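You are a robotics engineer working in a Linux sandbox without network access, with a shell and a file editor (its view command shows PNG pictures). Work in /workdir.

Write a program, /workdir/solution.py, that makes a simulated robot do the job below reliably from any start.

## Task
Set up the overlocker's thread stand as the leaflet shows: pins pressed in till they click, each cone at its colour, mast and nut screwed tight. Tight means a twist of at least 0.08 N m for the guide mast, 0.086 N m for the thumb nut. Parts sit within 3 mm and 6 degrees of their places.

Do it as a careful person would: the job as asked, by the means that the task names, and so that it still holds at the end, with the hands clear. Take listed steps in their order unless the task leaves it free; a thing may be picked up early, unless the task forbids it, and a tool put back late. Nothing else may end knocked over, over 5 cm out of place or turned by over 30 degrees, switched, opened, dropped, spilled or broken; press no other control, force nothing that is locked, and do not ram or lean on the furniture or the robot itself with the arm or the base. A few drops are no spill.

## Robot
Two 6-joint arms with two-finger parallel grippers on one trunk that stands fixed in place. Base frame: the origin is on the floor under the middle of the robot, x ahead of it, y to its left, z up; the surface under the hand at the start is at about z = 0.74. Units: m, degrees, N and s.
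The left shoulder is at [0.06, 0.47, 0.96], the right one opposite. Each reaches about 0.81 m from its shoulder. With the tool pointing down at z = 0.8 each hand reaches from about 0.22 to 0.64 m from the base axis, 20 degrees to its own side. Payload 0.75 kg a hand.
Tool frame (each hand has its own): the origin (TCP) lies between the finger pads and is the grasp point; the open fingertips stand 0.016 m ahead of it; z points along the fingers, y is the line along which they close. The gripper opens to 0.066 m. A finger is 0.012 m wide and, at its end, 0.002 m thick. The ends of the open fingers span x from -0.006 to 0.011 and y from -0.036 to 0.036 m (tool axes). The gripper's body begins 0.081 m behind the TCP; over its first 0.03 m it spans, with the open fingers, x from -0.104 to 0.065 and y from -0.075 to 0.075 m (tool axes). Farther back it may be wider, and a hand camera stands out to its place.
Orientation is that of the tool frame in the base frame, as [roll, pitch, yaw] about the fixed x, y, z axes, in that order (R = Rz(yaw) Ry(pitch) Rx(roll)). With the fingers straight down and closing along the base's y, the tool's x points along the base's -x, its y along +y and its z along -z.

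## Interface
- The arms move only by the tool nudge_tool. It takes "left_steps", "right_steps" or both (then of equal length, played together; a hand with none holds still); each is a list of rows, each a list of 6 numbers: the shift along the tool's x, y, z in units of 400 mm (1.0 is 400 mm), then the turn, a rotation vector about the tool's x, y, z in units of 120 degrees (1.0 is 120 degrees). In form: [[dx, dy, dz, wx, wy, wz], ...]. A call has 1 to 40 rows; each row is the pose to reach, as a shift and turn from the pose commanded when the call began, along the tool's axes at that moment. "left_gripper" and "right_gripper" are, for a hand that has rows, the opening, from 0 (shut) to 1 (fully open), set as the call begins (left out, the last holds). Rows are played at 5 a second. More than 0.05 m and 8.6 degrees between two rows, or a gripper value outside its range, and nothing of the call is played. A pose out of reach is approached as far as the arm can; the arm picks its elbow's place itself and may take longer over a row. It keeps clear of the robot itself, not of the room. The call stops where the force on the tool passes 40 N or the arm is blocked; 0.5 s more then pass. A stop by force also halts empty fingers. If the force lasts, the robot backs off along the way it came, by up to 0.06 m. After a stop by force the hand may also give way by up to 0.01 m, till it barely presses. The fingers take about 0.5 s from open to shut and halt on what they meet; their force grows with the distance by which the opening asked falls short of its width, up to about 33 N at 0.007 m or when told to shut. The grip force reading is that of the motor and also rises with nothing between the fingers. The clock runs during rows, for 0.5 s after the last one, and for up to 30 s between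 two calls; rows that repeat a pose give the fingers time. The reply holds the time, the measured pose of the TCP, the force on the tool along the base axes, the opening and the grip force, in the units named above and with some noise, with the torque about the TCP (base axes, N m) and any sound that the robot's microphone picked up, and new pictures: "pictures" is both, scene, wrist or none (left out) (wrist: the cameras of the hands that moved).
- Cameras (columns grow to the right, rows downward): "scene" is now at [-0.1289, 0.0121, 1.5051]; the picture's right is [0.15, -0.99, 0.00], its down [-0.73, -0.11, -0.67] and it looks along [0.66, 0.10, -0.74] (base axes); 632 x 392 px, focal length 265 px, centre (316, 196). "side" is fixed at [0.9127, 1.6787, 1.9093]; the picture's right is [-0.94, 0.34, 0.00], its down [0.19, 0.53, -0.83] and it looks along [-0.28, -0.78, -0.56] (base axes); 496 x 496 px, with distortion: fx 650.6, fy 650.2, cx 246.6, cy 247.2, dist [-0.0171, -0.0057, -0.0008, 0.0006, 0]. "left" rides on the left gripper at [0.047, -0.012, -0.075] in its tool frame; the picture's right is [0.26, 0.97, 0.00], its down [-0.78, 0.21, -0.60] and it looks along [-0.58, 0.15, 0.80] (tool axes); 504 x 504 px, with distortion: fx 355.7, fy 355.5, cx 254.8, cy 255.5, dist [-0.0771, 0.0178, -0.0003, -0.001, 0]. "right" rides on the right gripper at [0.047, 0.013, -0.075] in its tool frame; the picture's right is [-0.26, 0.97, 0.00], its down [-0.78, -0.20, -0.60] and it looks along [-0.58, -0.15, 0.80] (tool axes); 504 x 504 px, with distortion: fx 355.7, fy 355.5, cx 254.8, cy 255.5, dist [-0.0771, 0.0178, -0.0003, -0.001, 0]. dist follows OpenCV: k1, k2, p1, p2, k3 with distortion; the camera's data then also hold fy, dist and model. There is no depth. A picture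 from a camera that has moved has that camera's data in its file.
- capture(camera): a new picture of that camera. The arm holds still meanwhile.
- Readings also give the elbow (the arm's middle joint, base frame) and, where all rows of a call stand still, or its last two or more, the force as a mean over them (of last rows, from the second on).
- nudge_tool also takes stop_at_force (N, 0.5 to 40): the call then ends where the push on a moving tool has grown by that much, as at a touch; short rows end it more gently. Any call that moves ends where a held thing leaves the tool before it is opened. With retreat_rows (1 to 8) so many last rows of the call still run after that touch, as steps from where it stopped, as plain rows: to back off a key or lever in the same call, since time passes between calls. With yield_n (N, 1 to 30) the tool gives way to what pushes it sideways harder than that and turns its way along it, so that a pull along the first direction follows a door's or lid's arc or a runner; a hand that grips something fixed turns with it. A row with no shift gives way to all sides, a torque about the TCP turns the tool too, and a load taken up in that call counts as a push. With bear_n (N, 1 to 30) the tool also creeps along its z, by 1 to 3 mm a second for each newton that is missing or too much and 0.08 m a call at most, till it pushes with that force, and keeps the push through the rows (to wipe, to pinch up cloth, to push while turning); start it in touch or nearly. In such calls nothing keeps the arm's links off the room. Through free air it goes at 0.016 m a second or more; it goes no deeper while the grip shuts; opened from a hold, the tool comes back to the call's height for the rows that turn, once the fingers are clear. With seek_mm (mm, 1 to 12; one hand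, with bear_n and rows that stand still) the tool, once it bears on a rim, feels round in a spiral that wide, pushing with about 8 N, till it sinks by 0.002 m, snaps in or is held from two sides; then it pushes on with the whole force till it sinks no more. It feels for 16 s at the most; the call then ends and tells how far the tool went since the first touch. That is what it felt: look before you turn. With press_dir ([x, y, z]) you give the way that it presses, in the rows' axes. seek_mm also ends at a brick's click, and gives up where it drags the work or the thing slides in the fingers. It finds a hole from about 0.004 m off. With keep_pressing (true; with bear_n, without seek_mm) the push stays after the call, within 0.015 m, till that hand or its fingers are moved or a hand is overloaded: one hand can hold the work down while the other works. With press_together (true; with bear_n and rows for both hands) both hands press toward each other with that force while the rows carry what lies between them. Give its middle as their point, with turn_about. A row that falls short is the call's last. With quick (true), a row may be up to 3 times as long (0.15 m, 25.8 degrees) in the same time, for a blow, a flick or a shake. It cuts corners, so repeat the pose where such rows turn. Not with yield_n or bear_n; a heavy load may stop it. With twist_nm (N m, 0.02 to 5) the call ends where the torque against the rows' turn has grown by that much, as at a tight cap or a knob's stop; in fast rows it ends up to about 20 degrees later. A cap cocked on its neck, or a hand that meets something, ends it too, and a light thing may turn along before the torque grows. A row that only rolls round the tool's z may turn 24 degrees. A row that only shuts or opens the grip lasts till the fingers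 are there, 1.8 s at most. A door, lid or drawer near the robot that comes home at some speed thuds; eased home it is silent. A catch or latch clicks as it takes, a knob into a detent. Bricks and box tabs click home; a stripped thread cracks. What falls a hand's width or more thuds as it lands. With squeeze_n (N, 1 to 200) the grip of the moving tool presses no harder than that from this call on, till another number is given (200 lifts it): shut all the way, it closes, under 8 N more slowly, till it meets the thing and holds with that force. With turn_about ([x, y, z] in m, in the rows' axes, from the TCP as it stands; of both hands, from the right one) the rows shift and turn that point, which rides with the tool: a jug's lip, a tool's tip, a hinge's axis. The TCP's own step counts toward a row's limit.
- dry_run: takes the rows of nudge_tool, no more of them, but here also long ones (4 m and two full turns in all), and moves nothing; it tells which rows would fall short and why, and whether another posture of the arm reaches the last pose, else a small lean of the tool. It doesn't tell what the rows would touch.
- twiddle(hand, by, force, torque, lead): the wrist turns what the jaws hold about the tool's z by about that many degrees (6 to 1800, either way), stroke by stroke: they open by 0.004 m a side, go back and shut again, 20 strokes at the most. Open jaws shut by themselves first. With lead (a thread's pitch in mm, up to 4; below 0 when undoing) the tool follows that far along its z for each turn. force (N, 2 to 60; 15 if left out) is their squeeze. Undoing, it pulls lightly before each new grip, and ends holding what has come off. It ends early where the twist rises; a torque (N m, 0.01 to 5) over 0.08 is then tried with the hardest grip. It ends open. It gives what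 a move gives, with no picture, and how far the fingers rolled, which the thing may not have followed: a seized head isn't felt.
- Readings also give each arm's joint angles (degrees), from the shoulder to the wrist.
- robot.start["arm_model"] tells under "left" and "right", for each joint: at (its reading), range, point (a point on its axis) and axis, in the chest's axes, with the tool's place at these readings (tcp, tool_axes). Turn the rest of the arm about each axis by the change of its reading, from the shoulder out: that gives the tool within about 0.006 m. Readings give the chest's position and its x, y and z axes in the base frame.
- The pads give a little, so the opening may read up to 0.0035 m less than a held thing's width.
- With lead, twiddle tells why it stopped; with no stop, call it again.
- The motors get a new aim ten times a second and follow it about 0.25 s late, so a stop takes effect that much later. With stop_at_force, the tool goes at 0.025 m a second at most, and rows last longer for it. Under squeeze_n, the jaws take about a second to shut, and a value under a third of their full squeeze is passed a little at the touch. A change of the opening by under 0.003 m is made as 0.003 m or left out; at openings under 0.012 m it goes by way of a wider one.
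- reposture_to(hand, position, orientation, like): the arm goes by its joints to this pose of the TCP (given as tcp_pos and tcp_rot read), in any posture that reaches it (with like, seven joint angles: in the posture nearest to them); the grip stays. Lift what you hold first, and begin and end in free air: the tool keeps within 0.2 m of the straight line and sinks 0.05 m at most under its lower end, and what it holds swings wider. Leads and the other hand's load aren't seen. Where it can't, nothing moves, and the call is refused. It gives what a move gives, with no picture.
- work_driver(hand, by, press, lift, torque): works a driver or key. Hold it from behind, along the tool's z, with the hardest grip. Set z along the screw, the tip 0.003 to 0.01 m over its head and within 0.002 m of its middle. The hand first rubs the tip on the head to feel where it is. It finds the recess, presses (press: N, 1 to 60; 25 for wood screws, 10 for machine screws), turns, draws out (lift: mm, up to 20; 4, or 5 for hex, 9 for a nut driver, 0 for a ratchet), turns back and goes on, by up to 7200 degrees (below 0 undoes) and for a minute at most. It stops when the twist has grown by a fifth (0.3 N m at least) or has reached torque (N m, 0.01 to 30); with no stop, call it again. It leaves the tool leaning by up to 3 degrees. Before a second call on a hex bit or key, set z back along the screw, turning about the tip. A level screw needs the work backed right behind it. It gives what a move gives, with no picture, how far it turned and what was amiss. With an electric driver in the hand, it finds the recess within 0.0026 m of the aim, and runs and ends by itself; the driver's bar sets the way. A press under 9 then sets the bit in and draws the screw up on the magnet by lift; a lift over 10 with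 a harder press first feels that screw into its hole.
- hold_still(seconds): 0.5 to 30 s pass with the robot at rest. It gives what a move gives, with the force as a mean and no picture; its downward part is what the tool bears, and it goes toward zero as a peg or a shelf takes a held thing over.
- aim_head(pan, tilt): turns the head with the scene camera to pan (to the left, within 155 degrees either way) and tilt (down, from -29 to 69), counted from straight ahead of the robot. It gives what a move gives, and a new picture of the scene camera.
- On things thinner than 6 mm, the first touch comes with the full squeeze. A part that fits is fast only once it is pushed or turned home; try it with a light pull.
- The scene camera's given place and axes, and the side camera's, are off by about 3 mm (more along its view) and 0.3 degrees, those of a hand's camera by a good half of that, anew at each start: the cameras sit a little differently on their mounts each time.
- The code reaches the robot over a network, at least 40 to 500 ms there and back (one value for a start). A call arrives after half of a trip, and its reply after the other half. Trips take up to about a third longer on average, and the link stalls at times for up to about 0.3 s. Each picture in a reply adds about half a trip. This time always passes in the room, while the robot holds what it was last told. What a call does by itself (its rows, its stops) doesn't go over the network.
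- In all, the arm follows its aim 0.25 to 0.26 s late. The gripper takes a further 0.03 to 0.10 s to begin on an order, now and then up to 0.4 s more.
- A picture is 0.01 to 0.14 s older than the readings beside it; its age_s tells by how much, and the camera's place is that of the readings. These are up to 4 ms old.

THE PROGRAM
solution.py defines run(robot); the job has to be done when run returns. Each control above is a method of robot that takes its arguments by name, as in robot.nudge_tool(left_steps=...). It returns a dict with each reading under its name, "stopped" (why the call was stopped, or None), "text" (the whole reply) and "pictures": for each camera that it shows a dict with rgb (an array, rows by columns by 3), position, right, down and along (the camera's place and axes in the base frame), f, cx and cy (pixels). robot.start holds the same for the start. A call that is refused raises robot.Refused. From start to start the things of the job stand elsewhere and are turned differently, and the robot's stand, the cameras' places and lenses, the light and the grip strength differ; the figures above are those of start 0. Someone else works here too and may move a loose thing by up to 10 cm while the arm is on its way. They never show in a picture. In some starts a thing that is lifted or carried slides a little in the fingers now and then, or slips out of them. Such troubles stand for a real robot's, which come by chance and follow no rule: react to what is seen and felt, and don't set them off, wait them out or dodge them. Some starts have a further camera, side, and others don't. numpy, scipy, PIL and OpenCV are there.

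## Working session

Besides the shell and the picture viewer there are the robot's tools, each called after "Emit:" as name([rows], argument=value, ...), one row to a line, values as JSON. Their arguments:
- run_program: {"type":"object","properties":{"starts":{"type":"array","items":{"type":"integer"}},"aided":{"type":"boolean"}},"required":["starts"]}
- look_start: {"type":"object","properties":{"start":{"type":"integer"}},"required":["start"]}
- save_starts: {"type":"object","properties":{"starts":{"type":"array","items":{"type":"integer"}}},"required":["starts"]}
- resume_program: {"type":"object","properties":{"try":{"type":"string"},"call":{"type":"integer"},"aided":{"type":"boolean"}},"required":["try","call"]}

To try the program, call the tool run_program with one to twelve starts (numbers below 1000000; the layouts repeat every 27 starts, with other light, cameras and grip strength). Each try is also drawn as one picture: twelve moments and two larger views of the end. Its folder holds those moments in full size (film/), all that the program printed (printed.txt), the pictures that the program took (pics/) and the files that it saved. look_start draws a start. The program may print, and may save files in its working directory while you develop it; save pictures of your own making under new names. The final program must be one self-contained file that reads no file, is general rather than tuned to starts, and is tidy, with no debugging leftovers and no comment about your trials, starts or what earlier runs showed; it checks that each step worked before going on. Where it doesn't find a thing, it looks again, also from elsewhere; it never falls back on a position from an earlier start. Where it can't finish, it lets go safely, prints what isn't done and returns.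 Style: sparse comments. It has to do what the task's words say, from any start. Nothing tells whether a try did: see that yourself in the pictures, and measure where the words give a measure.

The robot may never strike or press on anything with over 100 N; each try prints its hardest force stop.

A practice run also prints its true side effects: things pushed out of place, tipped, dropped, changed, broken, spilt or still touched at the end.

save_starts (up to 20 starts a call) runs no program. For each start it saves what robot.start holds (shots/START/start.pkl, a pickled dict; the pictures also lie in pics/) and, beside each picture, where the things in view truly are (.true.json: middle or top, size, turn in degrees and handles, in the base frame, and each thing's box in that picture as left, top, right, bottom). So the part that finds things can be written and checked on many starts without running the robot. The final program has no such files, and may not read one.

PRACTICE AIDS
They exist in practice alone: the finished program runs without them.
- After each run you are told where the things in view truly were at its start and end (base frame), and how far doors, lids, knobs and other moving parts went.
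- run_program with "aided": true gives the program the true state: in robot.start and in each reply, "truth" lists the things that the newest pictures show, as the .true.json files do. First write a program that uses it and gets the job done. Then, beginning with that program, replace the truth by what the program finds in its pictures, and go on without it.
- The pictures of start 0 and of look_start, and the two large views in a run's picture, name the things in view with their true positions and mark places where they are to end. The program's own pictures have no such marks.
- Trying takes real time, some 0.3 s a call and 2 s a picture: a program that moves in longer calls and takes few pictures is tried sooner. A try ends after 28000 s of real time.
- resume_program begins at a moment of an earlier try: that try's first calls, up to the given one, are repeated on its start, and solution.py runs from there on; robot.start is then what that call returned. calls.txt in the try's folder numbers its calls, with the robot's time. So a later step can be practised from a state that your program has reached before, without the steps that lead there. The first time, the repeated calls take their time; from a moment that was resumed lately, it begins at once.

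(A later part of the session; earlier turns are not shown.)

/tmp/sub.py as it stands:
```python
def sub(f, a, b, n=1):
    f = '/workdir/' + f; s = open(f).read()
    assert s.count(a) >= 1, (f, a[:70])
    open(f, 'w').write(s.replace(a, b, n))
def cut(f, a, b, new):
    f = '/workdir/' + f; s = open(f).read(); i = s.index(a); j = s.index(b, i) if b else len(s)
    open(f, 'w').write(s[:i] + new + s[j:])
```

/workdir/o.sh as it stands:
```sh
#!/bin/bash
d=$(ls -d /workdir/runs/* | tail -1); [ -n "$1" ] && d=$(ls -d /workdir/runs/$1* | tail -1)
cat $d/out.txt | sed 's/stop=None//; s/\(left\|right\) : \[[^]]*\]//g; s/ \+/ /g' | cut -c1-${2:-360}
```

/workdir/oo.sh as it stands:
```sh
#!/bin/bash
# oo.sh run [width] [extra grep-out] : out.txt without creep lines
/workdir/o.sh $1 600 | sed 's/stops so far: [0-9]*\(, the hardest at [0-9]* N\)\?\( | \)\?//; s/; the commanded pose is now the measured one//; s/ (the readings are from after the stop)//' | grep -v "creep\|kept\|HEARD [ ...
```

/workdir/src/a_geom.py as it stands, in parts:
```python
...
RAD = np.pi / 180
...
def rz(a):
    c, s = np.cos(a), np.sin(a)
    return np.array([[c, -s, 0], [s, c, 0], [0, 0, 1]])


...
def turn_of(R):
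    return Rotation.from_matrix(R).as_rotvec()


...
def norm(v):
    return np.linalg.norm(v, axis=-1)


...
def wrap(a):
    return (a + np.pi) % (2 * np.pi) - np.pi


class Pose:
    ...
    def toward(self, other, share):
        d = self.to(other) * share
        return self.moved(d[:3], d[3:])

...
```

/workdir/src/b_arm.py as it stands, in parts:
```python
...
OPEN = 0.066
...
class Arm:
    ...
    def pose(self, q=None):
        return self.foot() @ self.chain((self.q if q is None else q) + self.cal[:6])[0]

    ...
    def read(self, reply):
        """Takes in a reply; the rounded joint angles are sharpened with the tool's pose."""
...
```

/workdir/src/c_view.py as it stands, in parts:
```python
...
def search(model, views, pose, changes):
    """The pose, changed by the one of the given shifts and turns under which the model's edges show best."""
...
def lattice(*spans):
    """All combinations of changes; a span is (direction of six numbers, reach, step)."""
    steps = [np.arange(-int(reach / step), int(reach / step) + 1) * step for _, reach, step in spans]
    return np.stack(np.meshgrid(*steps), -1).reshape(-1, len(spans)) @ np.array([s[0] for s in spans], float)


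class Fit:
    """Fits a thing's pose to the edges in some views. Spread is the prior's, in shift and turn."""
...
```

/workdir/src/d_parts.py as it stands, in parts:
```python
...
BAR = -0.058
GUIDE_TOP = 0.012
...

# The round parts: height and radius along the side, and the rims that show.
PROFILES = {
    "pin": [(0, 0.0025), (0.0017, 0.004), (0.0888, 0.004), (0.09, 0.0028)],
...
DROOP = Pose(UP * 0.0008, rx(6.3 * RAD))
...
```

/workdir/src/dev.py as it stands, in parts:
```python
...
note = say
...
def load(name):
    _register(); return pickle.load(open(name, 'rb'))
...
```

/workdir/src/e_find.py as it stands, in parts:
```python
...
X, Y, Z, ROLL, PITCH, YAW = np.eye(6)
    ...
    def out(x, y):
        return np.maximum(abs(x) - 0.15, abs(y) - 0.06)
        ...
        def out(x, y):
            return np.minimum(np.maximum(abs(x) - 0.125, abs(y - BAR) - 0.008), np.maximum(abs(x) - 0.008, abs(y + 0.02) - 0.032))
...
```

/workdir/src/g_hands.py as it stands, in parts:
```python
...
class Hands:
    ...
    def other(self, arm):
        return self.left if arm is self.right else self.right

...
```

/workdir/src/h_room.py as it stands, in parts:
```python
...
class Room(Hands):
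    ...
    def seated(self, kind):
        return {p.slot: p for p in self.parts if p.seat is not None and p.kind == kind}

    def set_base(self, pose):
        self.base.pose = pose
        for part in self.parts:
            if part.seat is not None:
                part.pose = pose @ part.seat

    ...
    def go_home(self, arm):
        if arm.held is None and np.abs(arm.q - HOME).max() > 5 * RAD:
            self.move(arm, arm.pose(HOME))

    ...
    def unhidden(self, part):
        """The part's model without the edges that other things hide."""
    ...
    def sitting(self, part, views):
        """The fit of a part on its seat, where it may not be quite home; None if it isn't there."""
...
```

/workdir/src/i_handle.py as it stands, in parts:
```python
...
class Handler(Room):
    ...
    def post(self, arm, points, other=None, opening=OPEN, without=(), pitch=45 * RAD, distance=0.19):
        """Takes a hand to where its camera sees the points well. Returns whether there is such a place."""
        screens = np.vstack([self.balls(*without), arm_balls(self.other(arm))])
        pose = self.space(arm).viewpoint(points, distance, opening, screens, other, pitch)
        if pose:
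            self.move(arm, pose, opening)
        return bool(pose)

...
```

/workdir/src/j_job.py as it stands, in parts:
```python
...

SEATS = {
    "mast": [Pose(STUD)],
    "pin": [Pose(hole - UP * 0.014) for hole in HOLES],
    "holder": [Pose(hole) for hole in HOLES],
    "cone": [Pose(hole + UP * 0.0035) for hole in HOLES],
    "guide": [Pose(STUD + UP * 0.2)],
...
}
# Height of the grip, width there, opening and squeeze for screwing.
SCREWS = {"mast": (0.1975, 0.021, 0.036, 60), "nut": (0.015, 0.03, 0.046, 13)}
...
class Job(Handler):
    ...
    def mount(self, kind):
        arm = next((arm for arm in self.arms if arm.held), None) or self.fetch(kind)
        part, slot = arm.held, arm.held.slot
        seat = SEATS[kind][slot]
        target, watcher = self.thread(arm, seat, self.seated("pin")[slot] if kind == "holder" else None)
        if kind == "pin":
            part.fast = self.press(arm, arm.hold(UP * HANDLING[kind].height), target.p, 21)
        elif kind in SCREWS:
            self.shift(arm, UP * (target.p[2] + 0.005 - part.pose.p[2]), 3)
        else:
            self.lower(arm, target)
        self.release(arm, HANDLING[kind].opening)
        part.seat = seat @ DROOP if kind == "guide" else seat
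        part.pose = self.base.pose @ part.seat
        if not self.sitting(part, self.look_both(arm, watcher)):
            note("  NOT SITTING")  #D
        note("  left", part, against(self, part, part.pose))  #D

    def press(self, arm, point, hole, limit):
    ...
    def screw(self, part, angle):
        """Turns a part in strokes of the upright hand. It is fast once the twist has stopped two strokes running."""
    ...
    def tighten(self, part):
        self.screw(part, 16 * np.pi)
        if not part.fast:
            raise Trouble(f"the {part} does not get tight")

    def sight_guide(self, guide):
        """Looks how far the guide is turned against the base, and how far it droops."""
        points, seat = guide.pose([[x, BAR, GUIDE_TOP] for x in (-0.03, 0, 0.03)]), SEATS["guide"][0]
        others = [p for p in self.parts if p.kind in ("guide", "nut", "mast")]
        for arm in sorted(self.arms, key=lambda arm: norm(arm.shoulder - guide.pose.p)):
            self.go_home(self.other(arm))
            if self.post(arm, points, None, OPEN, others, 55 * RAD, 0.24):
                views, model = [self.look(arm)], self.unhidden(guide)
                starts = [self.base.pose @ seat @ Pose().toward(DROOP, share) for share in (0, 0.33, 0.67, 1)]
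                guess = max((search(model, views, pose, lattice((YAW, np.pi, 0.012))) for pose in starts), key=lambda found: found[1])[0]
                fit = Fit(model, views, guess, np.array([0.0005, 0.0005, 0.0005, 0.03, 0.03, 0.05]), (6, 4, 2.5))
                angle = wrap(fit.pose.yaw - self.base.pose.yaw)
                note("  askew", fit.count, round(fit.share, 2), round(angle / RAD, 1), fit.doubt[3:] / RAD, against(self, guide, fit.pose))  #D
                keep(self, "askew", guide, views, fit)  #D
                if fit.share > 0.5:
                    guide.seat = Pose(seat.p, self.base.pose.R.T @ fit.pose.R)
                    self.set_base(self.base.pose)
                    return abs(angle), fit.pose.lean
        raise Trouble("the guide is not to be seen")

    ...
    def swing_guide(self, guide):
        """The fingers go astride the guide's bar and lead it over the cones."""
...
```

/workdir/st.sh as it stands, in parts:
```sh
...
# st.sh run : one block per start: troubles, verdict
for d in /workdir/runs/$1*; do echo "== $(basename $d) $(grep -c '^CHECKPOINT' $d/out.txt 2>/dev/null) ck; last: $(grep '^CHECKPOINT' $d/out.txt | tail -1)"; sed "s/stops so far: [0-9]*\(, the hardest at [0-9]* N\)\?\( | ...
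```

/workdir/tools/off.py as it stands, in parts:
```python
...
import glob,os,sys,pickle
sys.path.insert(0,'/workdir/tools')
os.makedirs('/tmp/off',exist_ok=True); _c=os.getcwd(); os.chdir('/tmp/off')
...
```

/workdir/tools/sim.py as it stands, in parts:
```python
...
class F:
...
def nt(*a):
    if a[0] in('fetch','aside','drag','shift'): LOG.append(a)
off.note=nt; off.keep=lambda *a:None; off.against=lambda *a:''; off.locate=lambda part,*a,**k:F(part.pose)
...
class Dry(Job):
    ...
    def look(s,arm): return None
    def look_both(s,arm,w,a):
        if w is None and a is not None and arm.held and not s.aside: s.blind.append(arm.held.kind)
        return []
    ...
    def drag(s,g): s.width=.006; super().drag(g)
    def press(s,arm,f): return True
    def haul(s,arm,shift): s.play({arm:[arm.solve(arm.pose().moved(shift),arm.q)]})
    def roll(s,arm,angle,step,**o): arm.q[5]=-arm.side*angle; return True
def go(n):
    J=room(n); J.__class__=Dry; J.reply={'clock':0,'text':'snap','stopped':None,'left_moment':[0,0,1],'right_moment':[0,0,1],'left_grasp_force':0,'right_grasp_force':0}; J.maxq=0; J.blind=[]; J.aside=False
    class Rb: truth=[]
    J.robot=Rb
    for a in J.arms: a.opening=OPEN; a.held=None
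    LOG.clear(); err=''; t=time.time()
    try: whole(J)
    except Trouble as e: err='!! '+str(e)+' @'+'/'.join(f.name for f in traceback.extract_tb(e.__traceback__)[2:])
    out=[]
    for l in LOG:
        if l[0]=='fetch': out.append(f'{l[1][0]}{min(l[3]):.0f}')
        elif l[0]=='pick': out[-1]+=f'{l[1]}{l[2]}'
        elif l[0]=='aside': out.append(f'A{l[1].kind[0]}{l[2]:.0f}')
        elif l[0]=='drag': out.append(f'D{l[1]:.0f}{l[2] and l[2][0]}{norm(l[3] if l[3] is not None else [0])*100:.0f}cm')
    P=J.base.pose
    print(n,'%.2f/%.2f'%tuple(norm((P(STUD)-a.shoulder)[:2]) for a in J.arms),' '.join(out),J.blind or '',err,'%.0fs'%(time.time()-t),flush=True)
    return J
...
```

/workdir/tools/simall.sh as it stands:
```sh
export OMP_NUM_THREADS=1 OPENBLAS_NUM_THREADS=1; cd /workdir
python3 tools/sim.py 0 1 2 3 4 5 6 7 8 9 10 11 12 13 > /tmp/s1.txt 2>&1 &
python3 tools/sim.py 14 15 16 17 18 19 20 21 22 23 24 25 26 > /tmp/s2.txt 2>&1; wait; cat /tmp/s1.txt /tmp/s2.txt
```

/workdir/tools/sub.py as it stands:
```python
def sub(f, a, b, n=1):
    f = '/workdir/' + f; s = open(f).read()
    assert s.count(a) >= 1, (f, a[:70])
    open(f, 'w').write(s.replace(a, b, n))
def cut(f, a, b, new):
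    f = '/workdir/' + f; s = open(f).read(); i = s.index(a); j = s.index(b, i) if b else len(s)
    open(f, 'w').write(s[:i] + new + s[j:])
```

```bash
cd /workdir; ./oo.sh 041_start13 190 anchor
```

```text
RESUMED /workdir/runs/039_start13/ck_guide1.pkl
STEP put nut 1 of 1 in its place
fetch nut 0 [1.2] 1445.6
pick nut right tilt 35 (53, (0.8), ([ 0.92, -0.59, 0.33]), 'T:0.2,0.5,z-0.2,tilt0/0.0')
 gripped 0.0288 32.5 [-1.61 0.51 -0.34]
 held 52 0.6 [-0.37 1.86 -0.13] [1.71 0.46 0.01] T:0.6,-0.7,z-0.0,tilt1/2.5
 held 56 0.64 [ 0.17 0.32 -0.07] [ 0.24 -0.02 0. ] T:0.2,-1.1,z-0.3,tilt1/0.7
 try 0 [2.49 1.93 0.22] [ 4.4 3. 16. ]
 held 52 0.57 [ 0.83 -0.84 0.23] [ 0.79 -0.37 0.03] T:-0.2,-0.4,z0.7,tilt1/3.3
 held 53 0.62 [-0.72 0.64 0.04] [-1.07 0.07 -0.02] T:0.7,-0.7,z-0.3,tilt3/0.9
 try 1 [-0.46 0.47 -4.46] [2.2 3.2 4.2]
 sits nut 93 0.7 [0.23 0.2 5.6 ] [-0.52 -0.03 -0. ] T:-0.4,-0.4,z0.4,tilt0/0.5
 left nut T:-0.2,-0.1,z6.0,tilt0/0.0
CHECKPOINT nut1 792 1520.3
STEP set the guide straight
 askew 95 1.0 -0.9 [0.58 0.31 0.18] T:-0.2,-0.4,z0.2,tilt6/6.1 yaw-1
 stroke 150 [-0.7 0.85 21.7 ] 0.0286 0.05 150 [ 0.2 0.27 -4.5 ] 0
 T:-0.2,-0.1,z5.0,tilt0/0.0 [('uide', -178.0, 6), ('mast', -122.0, 0), (' nut', 87.0, 0)]
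 stroke 150 [-0.25 -1.22 -5.59] 0.0285 0.03 150 [ 0.26 -0.09 -6.6 ] 0
 T:-0.2,-0.1,z4.0,tilt0/0.0 [('uide', -177.0, 6), ('mast', -122.0, 0), (' nut', 148.0, 0)]
 stroke 32 [-0.09 -0.97 -7.22] 0.029 0.0 32 [ 0.51 0.15 -2.67] 0
 T:-0.2,-0.1,z4.0,tilt0/0.0 [('uide', -177.0, 6), ('mast', -122.0, 0), (' nut', 85.0, 0)]
 askew 95 0.98 -0.5 [0.62 0.36 0.15] T:0.0,-0.5,z0.1,tilt6/6.0 yaw0
 stroke 150 [ 0.6 0.77 21.59] 0.0286 0.07 150 [ 0.14 0.44 -5.5 ] 0
 T:-0.2,-0.1,z3.0,tilt0/0.0 [('uide', -177.0, 6), ('mast', -122.0, 0), (' nut', 146.0, 0)]
 stroke 150 [-0.6 -0.09 -6.17] 0.0288 0.09 149 [ 0.43 -0.2 -4.43] 0
 T:-0.2,-0.1,z3.0,tilt0/0.0 [('uide', -178.0, 6), ('mast', -122.0, 0), (' nut', -153.0, 0)]
 stroke 29 [ 0.37 -1.59 -5.86] 0.0286 0.04 28 [-1.38 -0.45 -6.07] 0
 T:-0.2,-0.1,z2.0,tilt0/0.0 [('uide', -179.0, 6), ('mast', -122.0, 0), (' nut', 151.0, 0)]
 askew 95 1.0 -2.4 [0.66 0.34 0.16] T:0.3,-0.3,z1.1,tilt6/5.8 yaw-2
 stroke 150 [ 1.41 0.65 22.89] 0.0286 0.11 150 [-0.08 0.15 -5.11] 0
 T:-0.2,-0.1,z2.0,tilt0/0.0 [('uide', 154.0, 4), ('mast', -122.0, 0), (' nut', -153.0, 0)]
 stroke 150 [-1.9 -0.59 -7.15] 0.0286 0.03 150 [ 0.18 -0.06 -2.59] 0
 T:-0.2,-0.1,z1.0,tilt0/0.0 [('uide', 152.0, 2), ('mast', -122.0, 0), (' nut', -94.0, 0)]
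 stroke 9 [-0.85 -0.47 -3.21] 0.0294 0.06 9 [-0.57 -0.71 -3.66] 0
 T:-0.2,-0.1,z1.0,tilt0/0.0 [('uide', 152.0, 1), ('mast', -122.0, 0), (' nut', -111.0, 0)]
 askew 15 0.12 -24.8 [0.88 0.48 0.5 ] T:1.7,-1.6,z2.0,tilt1/6.0 yaw-31
 askew 14 0.12 -38.7 [1.01 0.49 0.32] T:-4.1,1.8,z1.4,tilt1/4.0 yaw-31
TROUBLE set the guide straight : the guide is not to be seen @ square/sight_guide 896
 base found 361 1.0 [-0.24 -0.35 -0.06]
stock []
STEP set the guide straight
 askew 110 0.94 -30.3 [0.56 0.71 0.47] T:-0.5,-0.4,z0.4,tilt1/2.5 yaw-31
 stroke 83 [-3.24 2.13 19.74] 0.0298 0.02 82 [-0.22 0.06 -1.62] 0
 T:-0.2,-0.1,z0.0,tilt0/0.0 [('uide', 152.0, 0), ('mast', -122.0, 0), (' nut', 78.0, 0)]
 askew 10 0.11 -23.7 [1.17 0.39 0.4 ] T:3.2,-2.7,z2.5,tilt0/6.7 yaw-31
 askew 42 0.42 -33.7 [0.7 0.3 0.33] T:-1.0,-0.8,z1.4,tilt0/3.2 yaw-31
TROUBLE set the guide straight : the guide is not to be seen @ square/sight_guide 941
 base found 316 0.96 [-0.07 0.24 -0. ]
stock []
STEP set the guide straight
 askew 12 0.13 -24.4 [1.06 0.48 0.44] T:2.8,-2.5,z1.3,tilt0/4.0 yaw-31
 askew 8 0.08 -43.8 [1.43 0.54 0.45] T:-5.0,2.3,z0.9,tilt0/2.5 yaw-31
TROUBLE set the guide straight : the guide is not to be seen @ square/sight_guide 971
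GIVEUP
JUDGE h0,1,0/0 h0,1,0/0 h-1,1,0/0 h0,1,0/0 m0,0,0/0 c-2,1,-0/0 c1,2,-0/0 c-1,3,-0/0 c-2,1,-0/0 g-14,5,-0/0y-31 n0,0,-0/0
```

```bash
cd /workdir && cat > /tmp/ed.py <<'E'
import sys; sys.path.insert(0,'/workdir/tools')
from sub import *
J='src/j_job.py'
cut(J,'''                starts = [self.base.pose @ seat''','''                fit = Fit(model, views, guess, np.array([0.0005''','''                starts = [self.base.pose @ seat @ Pose(R=rz(yaw * RAD)) @ Pose().toward(DROOP, share)
                          for yaw in range(0, 360, 10) for share in (0, 0.33, 0.67, 1)]
                guess = max((search(model, views, pose, lattice((YAW, 0.09, 0.011))) for pose in starts), key=lambda found: found[1])[0]
''')
E
python3 /tmp/ed.py; cat > /tmp/g1.py <<'E'
import sys,re; sys.path.insert(0,'/workdir/tools')
from off import *
d='/workdir/runs/041_start13'; J=load(d+'/ck_nut1.pkl'); L=open(d+'/out.txt').read().split('\n'); seat=SEATS['guide'][0]
for i,l in enumerate(L):
    if l.startswith('  askew'):
        k=int(L[i+1].split()[1]); tag,part,views,fit=load(d+'/k%03d.pkl'%k); t=time.time()
        model=J.unhidden(J.seated('guide')[0])
        starts = [J.base.pose @ seat @ Pose(R=rz(yaw * RAD)) @ Pose().toward(DROOP, share) for yaw in range(0, 360, 10) for share in (0, 0.33, 0.67, 1)]
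        guess = max((search(model, views, pose, lattice((YAW, 0.09, 0.011))) for pose in starts), key=lambda found: found[1])[0]
        fit = Fit(model, views, guess, np.array([0.0005, 0.0005, 0.0005, 0.03, 0.03, 0.05]), (6, 4, 2.5))
        print(l[l.index('T:'):], fit.count, round(fit.share,2), round(wrap(fit.pose.yaw-J.base.pose.yaw)/RAD,1), turn_of(rz(-fit.pose.yaw)@fit.pose.R)/RAD, round(time.time()-t,1))
E
python3 /tmp/g1.py
```

```text
T:-0.2,-0.4,z0.2,tilt6/6.1 yaw-1 95 1.0 -0.9 [ 6.08 -0.46  0.02] 0.1
T:0.0,-0.5,z0.1,tilt6/6.0 yaw0 94 0.98 -0.5 [ 6.01 -0.46  0.02] 0.1
T:0.3,-0.3,z1.1,tilt6/5.8 yaw-2 95 1.0 -2.4 [ 5.76  0.17 -0.01] 0.1
T:1.7,-1.6,z2.0,tilt1/6.0 yaw-31 120 0.96 -30.7 [ 1.29 -0.28  0.  ] 0.1
T:-4.1,1.8,z1.4,tilt1/4.0 yaw-31 108 0.95 -31.0 [ 1.58  0.43 -0.01] 0.1
T:-0.5,-0.4,z0.4,tilt1/2.5 yaw-31 113 0.98 -31.1 [ 1.48  0.25 -0.  ] 0.1
T:3.2,-2.7,z2.5,tilt0/6.7 yaw-31 101 1.0 -31.7 [ 0.63  0.18 -0.  ] 0.1
T:-1.0,-0.8,z1.4,tilt0/3.2 yaw-31 94 0.94 -31.5 [ 0.36  0.25 -0.  ] 0.1
T:2.8,-2.5,z1.3,tilt0/4.0 yaw-31 101 0.99 -31.6 [ 0.78  0.15 -0.  ] 0.1
T:-5.0,2.3,z0.9,tilt0/2.5 yaw-31 96 0.94 -31.5 [ 0.28  0.29 -0.  ] 0.1
```

```bash
cd /workdir && cat > /tmp/ed.py <<'E'
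import sys; sys.path.insert(0,'/workdir/tools')
from sub import *
J='src/j_job.py'
sub(J,'''        if not self.sitting(part, self.look_both(arm, watcher)):
            note("  NOT SITTING")  #D
''','''        if not self.sitting(part, self.look_both(arm, watcher)):
            note("  NOT SITTING")  #D
            pass
''')
s=open('/workdir/'+J).read()
i=s.index('SEATS = {'); j=s.index('# Height of the grip, width there')
seats=s[i:j]; open('/workdir/'+J,'w').write(s[:i]+s[j:])
sub('src/d_parts.py','''# The round parts: height''',seats+'''
# The round parts: height''')
E
python3 /tmp/ed.py; ./build.sh tools/j1.py; rm -rf bak/src_042; cp -r src bak/src_042; python3 tools/sim.py 4 2>&1 | tail -5; sed -n 60,80p tools/sim.py
```

```text
                    ~~~~~~~^^^^^^
  File "/workdir/src/j_job.py", line 67, in mount
    if not self.sitting(part, self.look_both(arm, watcher)):
                              ~~~~~~~~~~~~~~^^^^^^^^^^^^^^
TypeError: Dry.look_both() missing 1 required positional argument: 'a'
        for _ in seats: J.mount(kind)
        if kind in SCREWS: J.screw(J.seated(kind)[0])
    J.rise()
if __name__=='__main__':
    for n in sys.argv[1:]: go(int(n))
```

```bash
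cd /workdir && cat > /tmp/ed.py <<'E'
import sys; sys.path.insert(0,'/workdir/tools')
from sub import *
S='tools/sim.py'
sub(S,'''    def look_both(s,arm,w,a):
        if w is None and a is not None''','''    def sitting(s,part,views): return F(part.pose)
    def look_both(s,arm,w,a=None):
        if w is None and a is not None''')
sub(S,"def press(s,arm,f): return True","def press(s,*a): return True")
sub(S,"arm.q[5]=-arm.side*angle; return True","arm.q[5]=-arm.side*angle; s.reply['text']='snap torque grew'; return True")
sub(S,"""        if kind in SCREWS: J.screw(J.seated(kind)[0])
""","""        if kind in SCREWS: J.width=SCREWS[kind][1]; J.tighten(J.seated(kind)[0])
    g=J.seated('guide')[0]; g.seat=SEATS['guide'][0]@Pose(R=rz(-.55)); J.set_base(J.base.pose)
    pts=g.pose([[x, BAR, GUIDE_TOP] for x in (-0.03, 0, 0.03)]); arm=min(J.arms,key=lambda arm: norm(arm.shoulder - g.pose.p)); J.go_home(J.other(arm))
    if not J.post(arm, pts, None, OPEN, [p for p in J.parts if p.kind in ("guide", "nut", "mast")], 55 * RAD, 0.24): J.blind.append('look')
    J.swing_guide(g)
""")
sub(S,"('fetch','aside','drag','shift')","('fetch','aside','drag','shift','swing')")
sub(S,"        elif l[0]=='aside':","        elif l[0]=='swing': out.append(f'S{l[1]:.0f}{l[2][0]}{l[4]}')\n        elif l[0]=='aside':")
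E
python3 /tmp/ed.py; time bash tools/simall.sh | cut -c1-220
```

```text
0 0.49/0.71 D0l6cm m1l35 p1l25 p1l25 p1l25 p0l25 h2l15 h2l5 h1l25 h1l15 cinf Ac0r25 c0l15 c3r45 c1r35 c0r25 g0l1 n6l45 S1l1   34s
1 0.58/0.50 Ah2l5 Ah5l25 An3r25 D4r12cm Ah0l5 D3l6cm m2l45 p1l35 p1l25 p0l25 p1l35 h2l15 h2r15 h1r5 h0l15 c1r15 c2r35 c0r15 c0r15 g6l15 n1r25 S1r1   43s
2 0.49/0.71 Ah0l15 D2l12cm m1l35 p2l45 p1l25 p1l25 p0l25 h10r45 h3l15 h1l25 h0l5 c17 Ac2r25 c1l25 c3r45 c1r35 c0r25 g1l10 n8 An3r25 n1l25 S1l10   41s
3 0.56/0.60 Ah0r5 Ah0r15 D7l14cm m1l35 p4l55 p1l35 p1l35 p0l25 h3r25 h9 Ah4r15 h2l35 h2r15 h0r15 c2r35 c1r15 c5r35 c0r25 g3l25 n1r35 S1r20   50s
4 0.50/0.68 Ah0l15 D1l10cm m1l35 p1l25 p1l15 p1l25 p1l25 h2l15 h2l15 h1l5 h1l5 c3l45 c2r45 c1r35 c0r15 g0l1 n4r45 S1l1   26s
5 0.49/0.69 D0l6cm m1l35 p1l25 p1l25 p1l25 p1l25 h2l15 h2l5 h3l35 h0r15 c8 Ac0r15 c0l15 c2r45 c1r35 c3r25 g2l5 n1l25 S1l1   22s
6 0.49/0.60 Ah0l15 D8l20cm m1l35 p1l25 p1l25 p1l25 p0l25 h2l15 h3r5 h2r35 h2l35 c1r35 c1r15 c4r25 c0r15 g0l1 n6r35 S1l1   45s
7 0.49/0.67 D6l18cm m1l35 p1l15 p1l25 p1l25 p0l25 h2l15 h2r35 h2l25 h1r15 c5 Ac0r25 c0l15 c1r35 c1r35 c0r15 g0l1 n3r45 S1l1   19s
8 0.49/0.69 Ah4r35 Ah5l25 D4r15cm Ah0l15 Ah0l15 D4l19cm D1l3cm m1l35 p1l35 p1l35 p0l25 p0l25 h2l15 h2l15 h14 Ah1r15 h0l15 h3r35 c5r45 c2r35 c1r35 c0r25 g0l1 n4r45 S1l1   22s
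9 0.51/0.67 Ah0l5 Ah0l15 Ah3r15 D6l19cm m1l35 p1l25 p1l25 p1l25 p0l25 h2l15 h2l15 h0l15 h0r15 c6r45 c1r35 c6 Ac3r15 c1l15 c0r25 g2l1 n1l25 S1l1   31s
10 0.48/0.68 Ah2l5 Ah0r15 D3l15cm m1l35 p2l35 p1l25 p0l25 p0l25 h5l15 h3l15 h2l35 h0r15 cinf Ac1r15 c0l25 c8 Ac2r15 c1l15 c1r35 c0r25 g1l10 n6 An3r25 n1l35 S1r30   54s
11 0.50/0.65 Ah0l5 D7l18cm m1l35 p2l35 p1l35 p1l25 p1l25 h2l15 h2r15 h1r25 h0r15 c1r25 c2r35 c2r35 c0r25 g3l5 n1r45 S1l1   31s
12 0.49/0.71 Ah0l5 D3l16cm m1l35 p1l25 p1l25 p1l25 p0l25 h2l15 h2l5 h6 Ah1r5 h0l15 h3r35 c9 Ac0r15 c0l15 c3r45 c1r35 c0r25 g0l1 n10 An3r25 n1l25 S1l1   43s
13 0.65/0.52 Ah2r15 D5r13cm m1l35 p1l25 p1l35 p0l25 p0l25 h3r15 h3l25 h3l35 h0r15 c6r55 c6r45 c1r25 c0r25 g9l35 n1r35 S5l50   64s
14 0.48/0.65 Ah2r15 Ah0l15 Ah0l5 D6l20cm m1l35 p1l25 p1l25 p1l25 p0l25 h2l15 h2l5 h0l5 h0r15 c3r45 c1r35 c1r25 c0r25 g0l1 n1r45 S1l1   33s
15 0.49/0.62 Ah0l5 Ah1l25 Ah0l15 D2l12cm m1l35 p3l55 p1l25 p1l25 p1l25 h2r25 h3l15 h1l25 h0l15 c1r25 c2r35 c5r55 c0r15 g6l30 n2r35 S1l20   54s
16 0.48/0.70 D1l12cm m1l35 p1l25 p1l25 p1l25 p0l25 h2l15 h3l35 h7 Ah1r5 h0l5 h4r35 c3r45 c3l45 c1r35 c0r25 g0l1 n10 An3r35 n1l25 S1l1   35s
17 0.49/0.60 Ah1r15 D1l9cm m1l35 p2l35 p1l35 p1l25 p1l25 h4r15 h3l15 h9 Ah2r25 h0l15 h3r35 cinf Ac1r25 c0l15 c6 Ac1r15 c1l15 c1r25 c0r25 g1l10 n1r35 S1r20   28s
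18 0.49/0.69 D0l5cm m1l35 p1l25 p1l25 p1l15 p1l25 h2l5 h2l5 h1l25 h0r15 c3r45 c1l35 c0r35 c0r15 g0l1 n8 An3r35 n1l25 S1l1   35s
19 0.50/0.54 Ah6l5 Ah0r15 Ah0r5 Ah1r5 Ac0r15 D6r26cm Ah3l25 D1l8cm m1l35 p3l35 p1l35 p1l25 p0l25 h7l25 hinf Ah3r25 h1l25 h3r5 h0r5 c7 Ac2r25 c0l25 c3r45 c1r25 c0r15 g1l15 n2r35 S1r1   51s
20 0.49/0.70 D0l3cm m1l35 p1l25 p1l25 p1l25 p0l25 h2l15 h2l15 h3l35 h13 Ah5r35 h0l15 cinf Ac0r15 c0l25 cinf Ac1r15 c0l25 c9 Ac3r25 c2l15 c8 Ac0r25 c0l15 g1l5 n1l25 S1l1   44s
21 0.50/0.59 Ah6r15 D6l18cm m1l35 p1l15 p1l25 p1l25 p0l25 h3r15 h3r5 h1l25 h1r25 c1r35 c1r25 c4r25 c0r25 g0l1 n1r35 S1l1   19s
22 0.57/0.49 An3r25 D1r12cm m1l35 p1l25 p1l15 p1l25 p1l35 h3r5 h3r35 h2l5 h0l15 c1r25 c1r15 c0r15 c0r15 g3l10 n1r25 S1r1   31s
23 0.49/0.56 Ah0r15 Ah7l15 D9r15cm Ah3l5 D1l10cm m1l35 p1l35 p1l35 p1l25 p1l25 h3r15 h3l5 h1l5 h0r15 c8 Ac2r25 c0l25 c3r45 c1r25 c0r25 g0l10 n1r35 S1r10   31s
24 0.48/0.74 Ah0l15 Ah0l5 D2l12cm m1l35 p1l25 p1l25 p1l25 p0l25 h2l15 h2l15 h20 Ah1r5 h0l5 h19l55 cinf Ac0r15 c0l15 c3l45 c2r45 c0r35 g0l1 n18 An3r35 n1l25 S1l1   46s
25 0.49/0.70 m1l35 p1l25 p1l15 p1l25 p1l25 h2l15 h2l15 h1l5 h2l15 cinf Ac1r15 c0l15 c3l45 c1r35 c0r25 g0l1 n3l25 S1l1   26s
26 0.49/0.70 Ah0l15 D2l12cm m1l35 p1l35 p1l35 p1l25 p1l25 h3r35 h4r35 h2l25 h0l5 c4r45 c2r35 c1r35 c1r25 g1l10 n7 An3r25 n1l35 S1l1   38s
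real	8m45.631s
user	16m28.609s
sys	0m0.193s
```

Emit:
run_program(starts=[1,2,4,5,6,7,8,10,11,12,14,16], aided=true)

```text
start 1: the program ran to its end; ended at 2587 s after 1274 calls; force stops 2, the hardest at 48 N; side effects: none; picture: runs/042_start1/film.png
truly, at the start (base frame, m): stand base middle [0.428, -0.122, 0.756], turned -91.0 degrees; cone holder middle [0.574, -0.198, 0.757], turned 100.0 degrees; overlock cone middle [0.531, -0.491, 0.792], turned -144.0 degrees; cone holder middle [0.284, -0.03, 0.757], turned -166.0 degrees; overlock cone middle [0.455, -0.369, 0.792], turned -57.0 degrees; cone holder middle [0.302, -0.125, 0.757], turned 108.0 degrees; overlock cone middle [0.383, -0.548, 0.792], turned 65.0 degrees; cone holder middle [0.308, -0.402, 0.757], turned -150.0 degrees; overlock cone middle [0.62, -0.362, 0.792], turned 145.0 degrees; thread guide middle [0.289, 0.304, 0.746], turned 85.0 degrees; spool pin middle [0.582, 0.167, 0.791], turned -89.0 degrees; spool pin middle [0.583, 0.127, 0.791], turned -89.0 degrees; spool pin middle [0.584, 0.087, 0.791], turned -89.0 degrees; spool pin middle [0.585, 0.047, 0.791], turned -89.0 degrees; guide mast middle [0.586, -0.001, 0.858], turned -89.0 degrees; thumb nut middle [0.32, -0.251, 0.75], turned 74.0 degrees
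truly, at the end (base frame, m): stand base middle [0.351, 0.018, 0.756], turned -46.0 degrees; overlock cone middle [0.264, 0.083, 0.814], turned -22.0 degrees; cone holder middle [0.315, 0.033, 0.775], turned -43.0 degrees; overlock cone middle [0.315, 0.033, 0.814], turned 85.0 degrees; cone holder middle [0.264, 0.084, 0.775], turned -167.0 degrees; overlock cone middle [0.365, -0.018, 0.814], turned -149.0 degrees; cone holder middle [0.414, -0.07, 0.775], turned -2.0 degrees; overlock cone middle [0.415, -0.071, 0.814], turned -139.0 degrees; thread guide middle [0.362, 0.029, 0.964], turned -46.0 degrees; guide mast middle [0.381, 0.048, 0.87], turned -23.0 degrees; thumb nut middle [0.381, 0.048, 0.98], turned 146.0 degrees

start 2: the simulator could not run this start; take another

start 4: the program ran to its end; ended at 2003 s after 1082 calls; force stops 0; side effects: none; picture: runs/042_start4/film.png
truly, at the start (base frame, m): stand base middle [0.461, 0.079, 0.756], turned -92.0 degrees; cone holder middle [0.261, 0.267, 0.757], turned -80.0 degrees; overlock cone middle [0.492, -0.275, 0.792], turned 64.0 degrees; cone holder middle [0.592, 0.193, 0.757], turned -89.0 degrees; overlock cone middle [0.313, -0.109, 0.792], turned -146.0 degrees; cone holder middle [0.24, 0.174, 0.757], turned 133.0 degrees; overlock cone middle [0.374, -0.347, 0.792], turned 134.0 degrees; cone holder middle [0.316, 0.005, 0.757], turned 166.0 degrees; overlock cone middle [0.425, -0.133, 0.792], turned -61.0 degrees; thread guide middle [0.381, 0.402, 0.758], turned -88.0 degrees; spool pin middle [0.529, 0.451, 0.791], turned -97.0 degrees; spool pin middle [0.525, 0.412, 0.791], turned -97.0 degrees; spool pin middle [0.52, 0.372, 0.791], turned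 -97.0 degrees; spool pin middle [0.515, 0.332, 0.791], turned -97.0 degrees; guide mast middle [0.509, 0.285, 0.858], turned -97.0 degrees; thumb nut middle [0.365, -0.217, 0.75], turned 124.0 degrees
truly, at the end (base frame, m): stand base middle [0.356, 0.092, 0.756], turned -79.0 degrees; overlock cone middle [0.319, 0.196, 0.814], turned -3.0 degrees; overlock cone middle [0.332, 0.125, 0.814], turned -152.0 degrees; cone holder middle [0.32, 0.195, 0.775], turned 43.0 degrees; overlock cone middle [0.347, 0.053, 0.814], turned 93.0 degrees; overlock cone middle [0.361, -0.018, 0.814], turned -44.0 degrees; thread guide middle [0.371, 0.096, 0.964], turned -80.0 degrees; guide mast middle [0.397, 0.1, 0.87], turned -128.0 degrees; thumb nut middle [0.397, 0.1, 0.98], turned -11.0 degrees; guide rest middle [0.374, 0.402, 0.746], turned -88.0 degrees; pin block middle [0.518, 0.364, 0.754], turned -97.0 degrees

start 5: the program ran to its end; ended at 1932 s after 992 calls; force stops 0; side effects: none; picture: runs/042_start5/film.png
truly, at the start (base frame, m): stand base middle [0.388, 0.072, 0.756], turned -88.0 degrees; cone holder middle [0.268, 0.082, 0.757], turned -63.0 degrees; overlock cone middle [0.557, -0.255, 0.792], turned -1.0 degrees; cone holder middle [0.584, 0.199, 0.757], turned -125.0 degrees; overlock cone middle [0.45, -0.157, 0.792], turned -113.0 degrees; cone holder middle [0.606, 0.061, 0.757], turned 112.0 degrees; overlock cone middle [0.424, -0.323, 0.792], turned -116.0 degrees; cone holder middle [0.252, -0.219, 0.757], turned -178.0 degrees; overlock cone middle [0.584, -0.043, 0.792], turned 28.0 degrees; thread guide middle [0.308, 0.374, 0.746], turned -98.0 degrees; spool pin middle [0.528, 0.482, 0.791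], turned -85.0 degrees; spool pin middle [0.532, 0.442, 0.791], turned -85.0 degrees; spool pin middle [0.536, 0.402, 0.791], turned -85.0 degrees; spool pin middle [0.54, 0.363, 0.791], turned -85.0 degrees; guide mast middle [0.544, 0.315, 0.858], turned -85.0 degrees; thumb nut middle [0.28, -0.098, 0.75], turned 85.0 degrees
truly, at the end (base frame, m): stand base middle [0.368, 0.117, 0.756], turned -79.0 degrees; overlock cone middle [0.333, 0.221, 0.814], turned 43.0 degrees; overlock cone middle [0.347, 0.149, 0.814], turned -12.0 degrees; cone holder middle [0.333, 0.22, 0.775], turned -2.0 degrees; overlock cone middle [0.358, 0.078, 0.814], turned -14.0 degrees; overlock cone middle [0.372, 0.007, 0.814], turned 34.0 degrees; thread guide middle [0.391, 0.115, 0.797], turned -80.0 degrees; guide mast middle [0.41, 0.124, 0.87], turned -93.0 degrees; thumb nut middle [0.41, 0.124, 0.986], turned 168.0 degrees; guide rest middle [0.38, 0.405, 0.746], turned -90.0 degrees

start 6: the program ran to its end; ended at 2386 s after 1166 calls; force stops 0; side effects: none; picture: runs/042_start6/film.png
truly, at the start (base frame, m): stand base middle [0.418, -0.093, 0.756], turned -93.0 degrees; cone holder middle [0.286, 0.068, 0.757], turned 18.0 degrees; overlock cone middle [0.547, -0.411, 0.792], turned 78.0 degrees; cone holder middle [0.577, 0.029, 0.757], turned 54.0 degrees; overlock cone middle [0.484, -0.299, 0.792], turned 171.0 degrees; cone holder middle [0.299, -0.287, 0.757], turned 4.0 degrees; overlock cone middle [0.375, -0.428, 0.792], turned -81.0 degrees; cone holder middle [0.59, -0.19, 0.757], turned 14.0 degrees; overlock cone middle [0.572, -0.271, 0.792], turned 93.0 degrees; thread guide middle [0.318, 0.318, 0.752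], turned 37.0 degrees; spool pin middle [0.573, 0.359, 0.791], turned -102.0 degrees; spool pin middle [0.565, 0.32, 0.791], turned -102.0 degrees; spool pin middle [0.556, 0.281, 0.791], turned -102.0 degrees; spool pin middle [0.548, 0.241, 0.791], turned -102.0 degrees; guide mast middle [0.538, 0.195, 0.858], turned -102.0 degrees; thumb nut middle [0.249, -0.118, 0.75], turned 84.0 degrees
truly, at the end (base frame, m): stand base middle [0.359, 0.06, 0.756], turned -43.0 degrees; cone holder middle [0.322, 0.073, 0.775], turned 76.0 degrees; overlock cone middle [0.268, 0.12, 0.814], turned -121.0 degrees; cone holder middle [0.269, 0.122, 0.775], turned -25.0 degrees; overlock cone middle [0.322, 0.073, 0.814], turned -124.0 degrees; overlock cone middle [0.374, 0.025, 0.814], turned 164.0 degrees; cone holder middle [0.427, -0.026, 0.775], turned 148.0 degrees; overlock cone middle [0.427, -0.026, 0.814], turned 148.0 degrees; thread guide middle [0.368, 0.072, 0.964], turned -45.0 degrees; guide mast middle [0.388, 0.091, 0.87], turned -109.0 degrees; thumb nut middle [0.388, 0.091, 0.98], turned -43.0 degrees; guide rest middle [0.379, 0.255, 0.746], turned -90.0 degrees

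start 7: the program ran to its end; ended at 3225 s after 1741 calls; force stops 0; side effects: none; picture: runs/042_start7/film.png
truly, at the start (base frame, m): stand base middle [0.439, -0.045, 0.756], turned -91.0 degrees; cone holder middle [0.592, 0.091, 0.757], turned -34.0 degrees; overlock cone middle [0.518, -0.355, 0.792], turned -103.0 degrees; cone holder middle [0.556, -0.071, 0.757], turned 52.0 degrees; overlock cone middle [0.348, -0.258, 0.792], turned 42.0 degrees; cone holder middle [0.283, -0.033, 0.757], turned 71.0 degrees; overlock cone middle [0.436, -0.407, 0.792], turned -97.0 degrees; cone holder middle [0.321, -0.379, 0.757], turned -174.0 degrees; overlock cone middle [0.595, -0.187, 0.792], turned 95.0 degrees; thread guide middle [0.317, 0.351, 0.75], turned 130.0 degrees; spool pin middle [0.516, 0.366, 0.791], turned -66.0 degrees; spool pin middle [0.533, 0.329, 0.791], turned -66.0 degrees; spool pin middle [0.549, 0.293, 0.791], turned -66.0 degrees; spool pin middle [0.565, 0.256, 0.791], turned -66.0 degrees; guide mast middle [0.585, 0.212, 0.858], turned -66.0 degrees; thumb nut middle [0.246, -0.271, 0.75], turned 147.0 degrees
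truly, at the end (base frame, m): stand base middle [0.325, 0.053, 0.756], turned -65.0 degrees; overlock cone middle [0.264, 0.145, 0.814], turned -48.0 degrees; overlock cone middle [0.295, 0.077, 0.814], turned 169.0 degrees; overlock cone middle [0.326, 0.013, 0.814], turned 6.0 degrees; cone holder middle [0.355, -0.053, 0.775], turned -101.0 degrees; overlock cone middle [0.355, -0.053, 0.814], turned 141.0 degrees; thread guide middle [0.338, 0.06, 0.964], turned -68.0 degrees; guide mast middle [0.363, 0.07, 0.87], turned -71.0 degrees; thumb nut middle [0.363, 0.07, 0.98], turned 19.0 degrees; guide rest middle [0.378, 0.314, 0.746], turned -104.0 degrees

start 8: the simulator could not run this start; take another

start 10: the program ran to its end; ended at 2213 s after 1099 calls; force stops 0; side effects: none; picture: runs/042_start10/film.png
truly, at the start (base frame, m): stand base middle [0.541, -0.009, 0.756], turned 68.0 degrees; cone holder middle [0.33, 0.243, 0.757], turned -134.0 degrees; overlock cone middle [0.688, -0.324, 0.792], turned 54.0 degrees; cone holder middle [0.371, 0.137, 0.757], turned 94.0 degrees; overlock cone middle [0.428, -0.237, 0.792], turned -50.0 degrees; cone holder middle [0.348, -0.002, 0.757], turned -115.0 degrees; overlock cone middle [0.512, -0.342, 0.792], turned -32.0 degrees; cone holder middle [0.354, -0.128, 0.757], turned 49.0 degrees; overlock cone middle [0.555, -0.24, 0.792], turned 149.0 degrees; thread guide middle [0.413, 0.486, 0.748], turned -43.0 degrees; spool pin middle [0.65, 0.449, 0.791], turned -109.0 degrees; spool pin middle [0.637, 0.411, 0.791], turned -109.0 degrees; spool pin middle [0.624, 0.373, 0.791], turned -109.0 degrees; spool pin middle [0.611, 0.336, 0.791], turned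 -109.0 degrees; guide mast middle [0.595, 0.29, 0.858], turned -109.0 degrees; thumb nut middle [0.342, -0.211, 0.75], turned -140.0 degrees
truly, at the end (base frame, m): stand base middle [0.445, 0.087, 0.756], turned 49.0 degrees; overlock cone middle [0.387, -0.005, 0.814], turned 93.0 degrees; overlock cone middle [0.433, 0.05, 0.814], turned 96.0 degrees; overlock cone middle [0.48, 0.106, 0.814], turned -42.0 degrees; overlock cone middle [0.527, 0.158, 0.814], turned -174.0 degrees; thread guide middle [0.433, 0.096, 0.964], turned 48.0 degrees; guide mast middle [0.413, 0.115, 0.87], turned -132.0 degrees; thumb nut middle [0.413, 0.115, 0.98], turned -104.0 degrees; guide rest middle [0.475, 0.401, 0.746], turned -89.0 degrees

start 11: the simulator could not run this start; take another

start 12: the program ran to its end; ended at 1917 s after 986 calls; force stops 0; side effects: none; picture: runs/042_start12/film.png
truly, at the start (base frame, m): stand base middle [0.457, 0.004, 0.756], turned -88.0 degrees; cone holder middle [0.597, -0.088, 0.757], turned 97.0 degrees; overlock cone middle [0.634, -0.341, 0.792], turned 76.0 degrees; cone holder middle [0.31, -0.025, 0.757], turned -128.0 degrees; overlock cone middle [0.434, -0.208, 0.792], turned -113.0 degrees; cone holder middle [0.339, -0.185, 0.757], turned -101.0 degrees; overlock cone middle [0.443, -0.367, 0.792], turned -41.0 degrees; cone holder middle [0.336, 0.169, 0.757], turned 98.0 degrees; overlock cone middle [0.581, -0.205, 0.792], turned 162.0 degrees; thread guide middle [0.394, 0.371, 0.75], turned 141.0 degrees; spool pin middle [0.635, 0.385, 0.791], turned -106.0 degrees; spool pin middle [0.624, 0.346, 0.791], turned -106.0 degrees; spool pin middle [0.613, 0.308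, 0.791], turned -106.0 degrees; spool pin middle [0.602, 0.269, 0.791], turned -106.0 degrees; guide mast middle [0.589, 0.223, 0.858], turned -106.0 degrees; thumb nut middle [0.386, -0.282, 0.75], turned -45.0 degrees
truly, at the end (base frame, m): stand base middle [0.368, 0.084, 0.756], turned -66.0 degrees; cone holder middle [0.397, -0.021, 0.775], turned -148.0 degrees; overlock cone middle [0.31, 0.177, 0.814], turned 45.0 degrees; overlock cone middle [0.338, 0.111, 0.814], turned -82.0 degrees; cone holder middle [0.309, 0.176, 0.775], turned -95.0 degrees; overlock cone middle [0.368, 0.044, 0.814], turned 110.0 degrees; cone holder middle [0.339, 0.111, 0.775], turned -124.0 degrees; overlock cone middle [0.398, -0.022, 0.814], turned -157.0 degrees; thread guide middle [0.382, 0.091, 0.964], turned -68.0 degrees; guide mast middle [0.407, 0.101, 0.87], turned -135.0 degrees; thumb nut middle [0.407, 0.101, 0.98], turned 97.0 degrees; guide rest middle [0.46, 0.332, 0.746], turned -95.0 degrees

start 14: the program ran to its end; ended at 2523 s after 1267 calls; force stops 0; side effects: none; picture: runs/042_start14/film.png
truly, at the start (base frame, m): stand base middle [0.502, 0.005, 0.756], turned -84.0 degrees; cone holder middle [0.325, 0.184, 0.757], turned 54.0 degrees; overlock cone middle [0.609, -0.455, 0.792], turned -59.0 degrees; cone holder middle [0.342, 0.336, 0.757], turned 156.0 degrees; overlock cone middle [0.36, -0.205, 0.792], turned -10.0 degrees; cone holder middle [0.326, 0.002, 0.757], turned 142.0 degrees; overlock cone middle [0.465, -0.363, 0.792], turned -58.0 degrees; cone holder middle [0.362, -0.115, 0.757], turned -171.0 degrees; overlock cone middle [0.632, -0.241, 0.792], turned -17.0 degrees; thread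 guide middle [0.466, 0.356, 0.758], turned -92.0 degrees; spool pin middle [0.592, 0.376, 0.791], turned -68.0 degrees; spool pin middle [0.607, 0.339, 0.791], turned -68.0 degrees; spool pin middle [0.622, 0.302, 0.791], turned -68.0 degrees; spool pin middle [0.638, 0.265, 0.791], turned -68.0 degrees; guide mast middle [0.656, 0.221, 0.858], turned -68.0 degrees; thumb nut middle [0.288, -0.186, 0.75], turned -70.0 degrees
truly, at the end (base frame, m): stand base middle [0.371, 0.061, 0.756], turned -56.0 degrees; overlock cone middle [0.297, 0.139, 0.814], turned 43.0 degrees; cone holder middle [0.296, 0.14, 0.775], turned 150.0 degrees; overlock cone middle [0.338, 0.083, 0.814], turned 97.0 degrees; overlock cone middle [0.377, 0.022, 0.814], turned 139.0 degrees; cone holder middle [0.419, -0.038, 0.775], turned -59.0 degrees; overlock cone middle [0.418, -0.038, 0.814], turned 35.0 degrees; thread guide middle [0.383, 0.07, 0.964], turned -56.0 degrees; guide mast middle [0.405, 0.084, 0.87], turned -110.0 degrees; thumb nut middle [0.405, 0.084, 0.98], turned 59.0 degrees; guide rest middle [0.459, 0.356, 0.746], turned -92.0 degrees

start 16: the program ran to its end; ended at 699 s after 278 calls; force stops 0; side effects: none; picture: runs/042_start16/film.png
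truly, at the start (base frame, m): stand base middle [0.427, 0.038, 0.756], turned -96.0 degrees; cone holder middle [0.593, 0.111, 0.757], turned -45.0 degrees; overlock cone middle [0.597, -0.191, 0.792], turned -49.0 degrees; cone holder middle [0.275, -0.005, 0.757], turned -39.0 degrees; overlock cone middle [0.309, -0.191, 0.792], turned -124.0 degrees; cone holder middle [0.564, 0.006, 0.757], turned 163.0 degrees; overlock cone middle [0.434, -0.395, 0.792], turned 122.0 degrees; cone holder middle [0.304, -0.292, 0.757], turned 106.0 degrees; overlock cone middle [0.442, -0.186, 0.792], turned 84.0 degrees; thread guide middle [0.347, 0.4, 0.752], turned -118.0 degrees; spool pin middle [0.537, 0.41, 0.791], turned -78.0 degrees; spool pin middle [0.546, 0.371, 0.791], turned -78.0 degrees; spool pin middle [0.554, 0.332, 0.791], turned -78.0 degrees; spool pin middle [0.562, 0.293, 0.791], turned -78.0 degrees; guide mast middle [0.572, 0.246, 0.858], turned -78.0 degrees; thumb nut middle [0.431, -0.312, 0.75], turned -133.0 degrees
truly, at the end (base frame, m): stand base middle [0.376, 0.123, 0.756], turned -79.0 degrees; cone holder middle [0.593, 0.111, 0.757], turned -45.0 degrees; overlock cone middle [0.597, -0.191, 0.792], turned -49.0 degrees; cone holder middle [0.275, -0.005, 0.757], turned -39.0 degrees; overlock cone middle [0.309, -0.191, 0.792], turned -124.0 degrees; cone holder middle [0.567, 0.004, 0.757], turned 163.0 degrees; overlock cone middle [0.434, -0.395, 0.792], turned 122.0 degrees; cone holder middle [0.304, -0.292, 0.757], turned 106.0 degrees; overlock cone middle [0.442, -0.186, 0.792], turned 84.0 degrees; thread guide middle [0.347, 0.399, 0.752], turned -118.0 degrees; spool pin middle [0.537, 0.41, 0.791], turned -78.0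 degrees; spool pin middle [0.546, 0.371, 0.791], turned -78.0 degrees; spool pin middle [0.554, 0.332, 0.791], turned -78.0 degrees; spool pin middle [0.562, 0.293, 0.791], turned -78.0 degrees; guide mast middle [0.509, 0.047, 0.778], turned -119.0 degrees; thumb nut middle [0.431, -0.312, 0.75], turned -133.0 degrees
```

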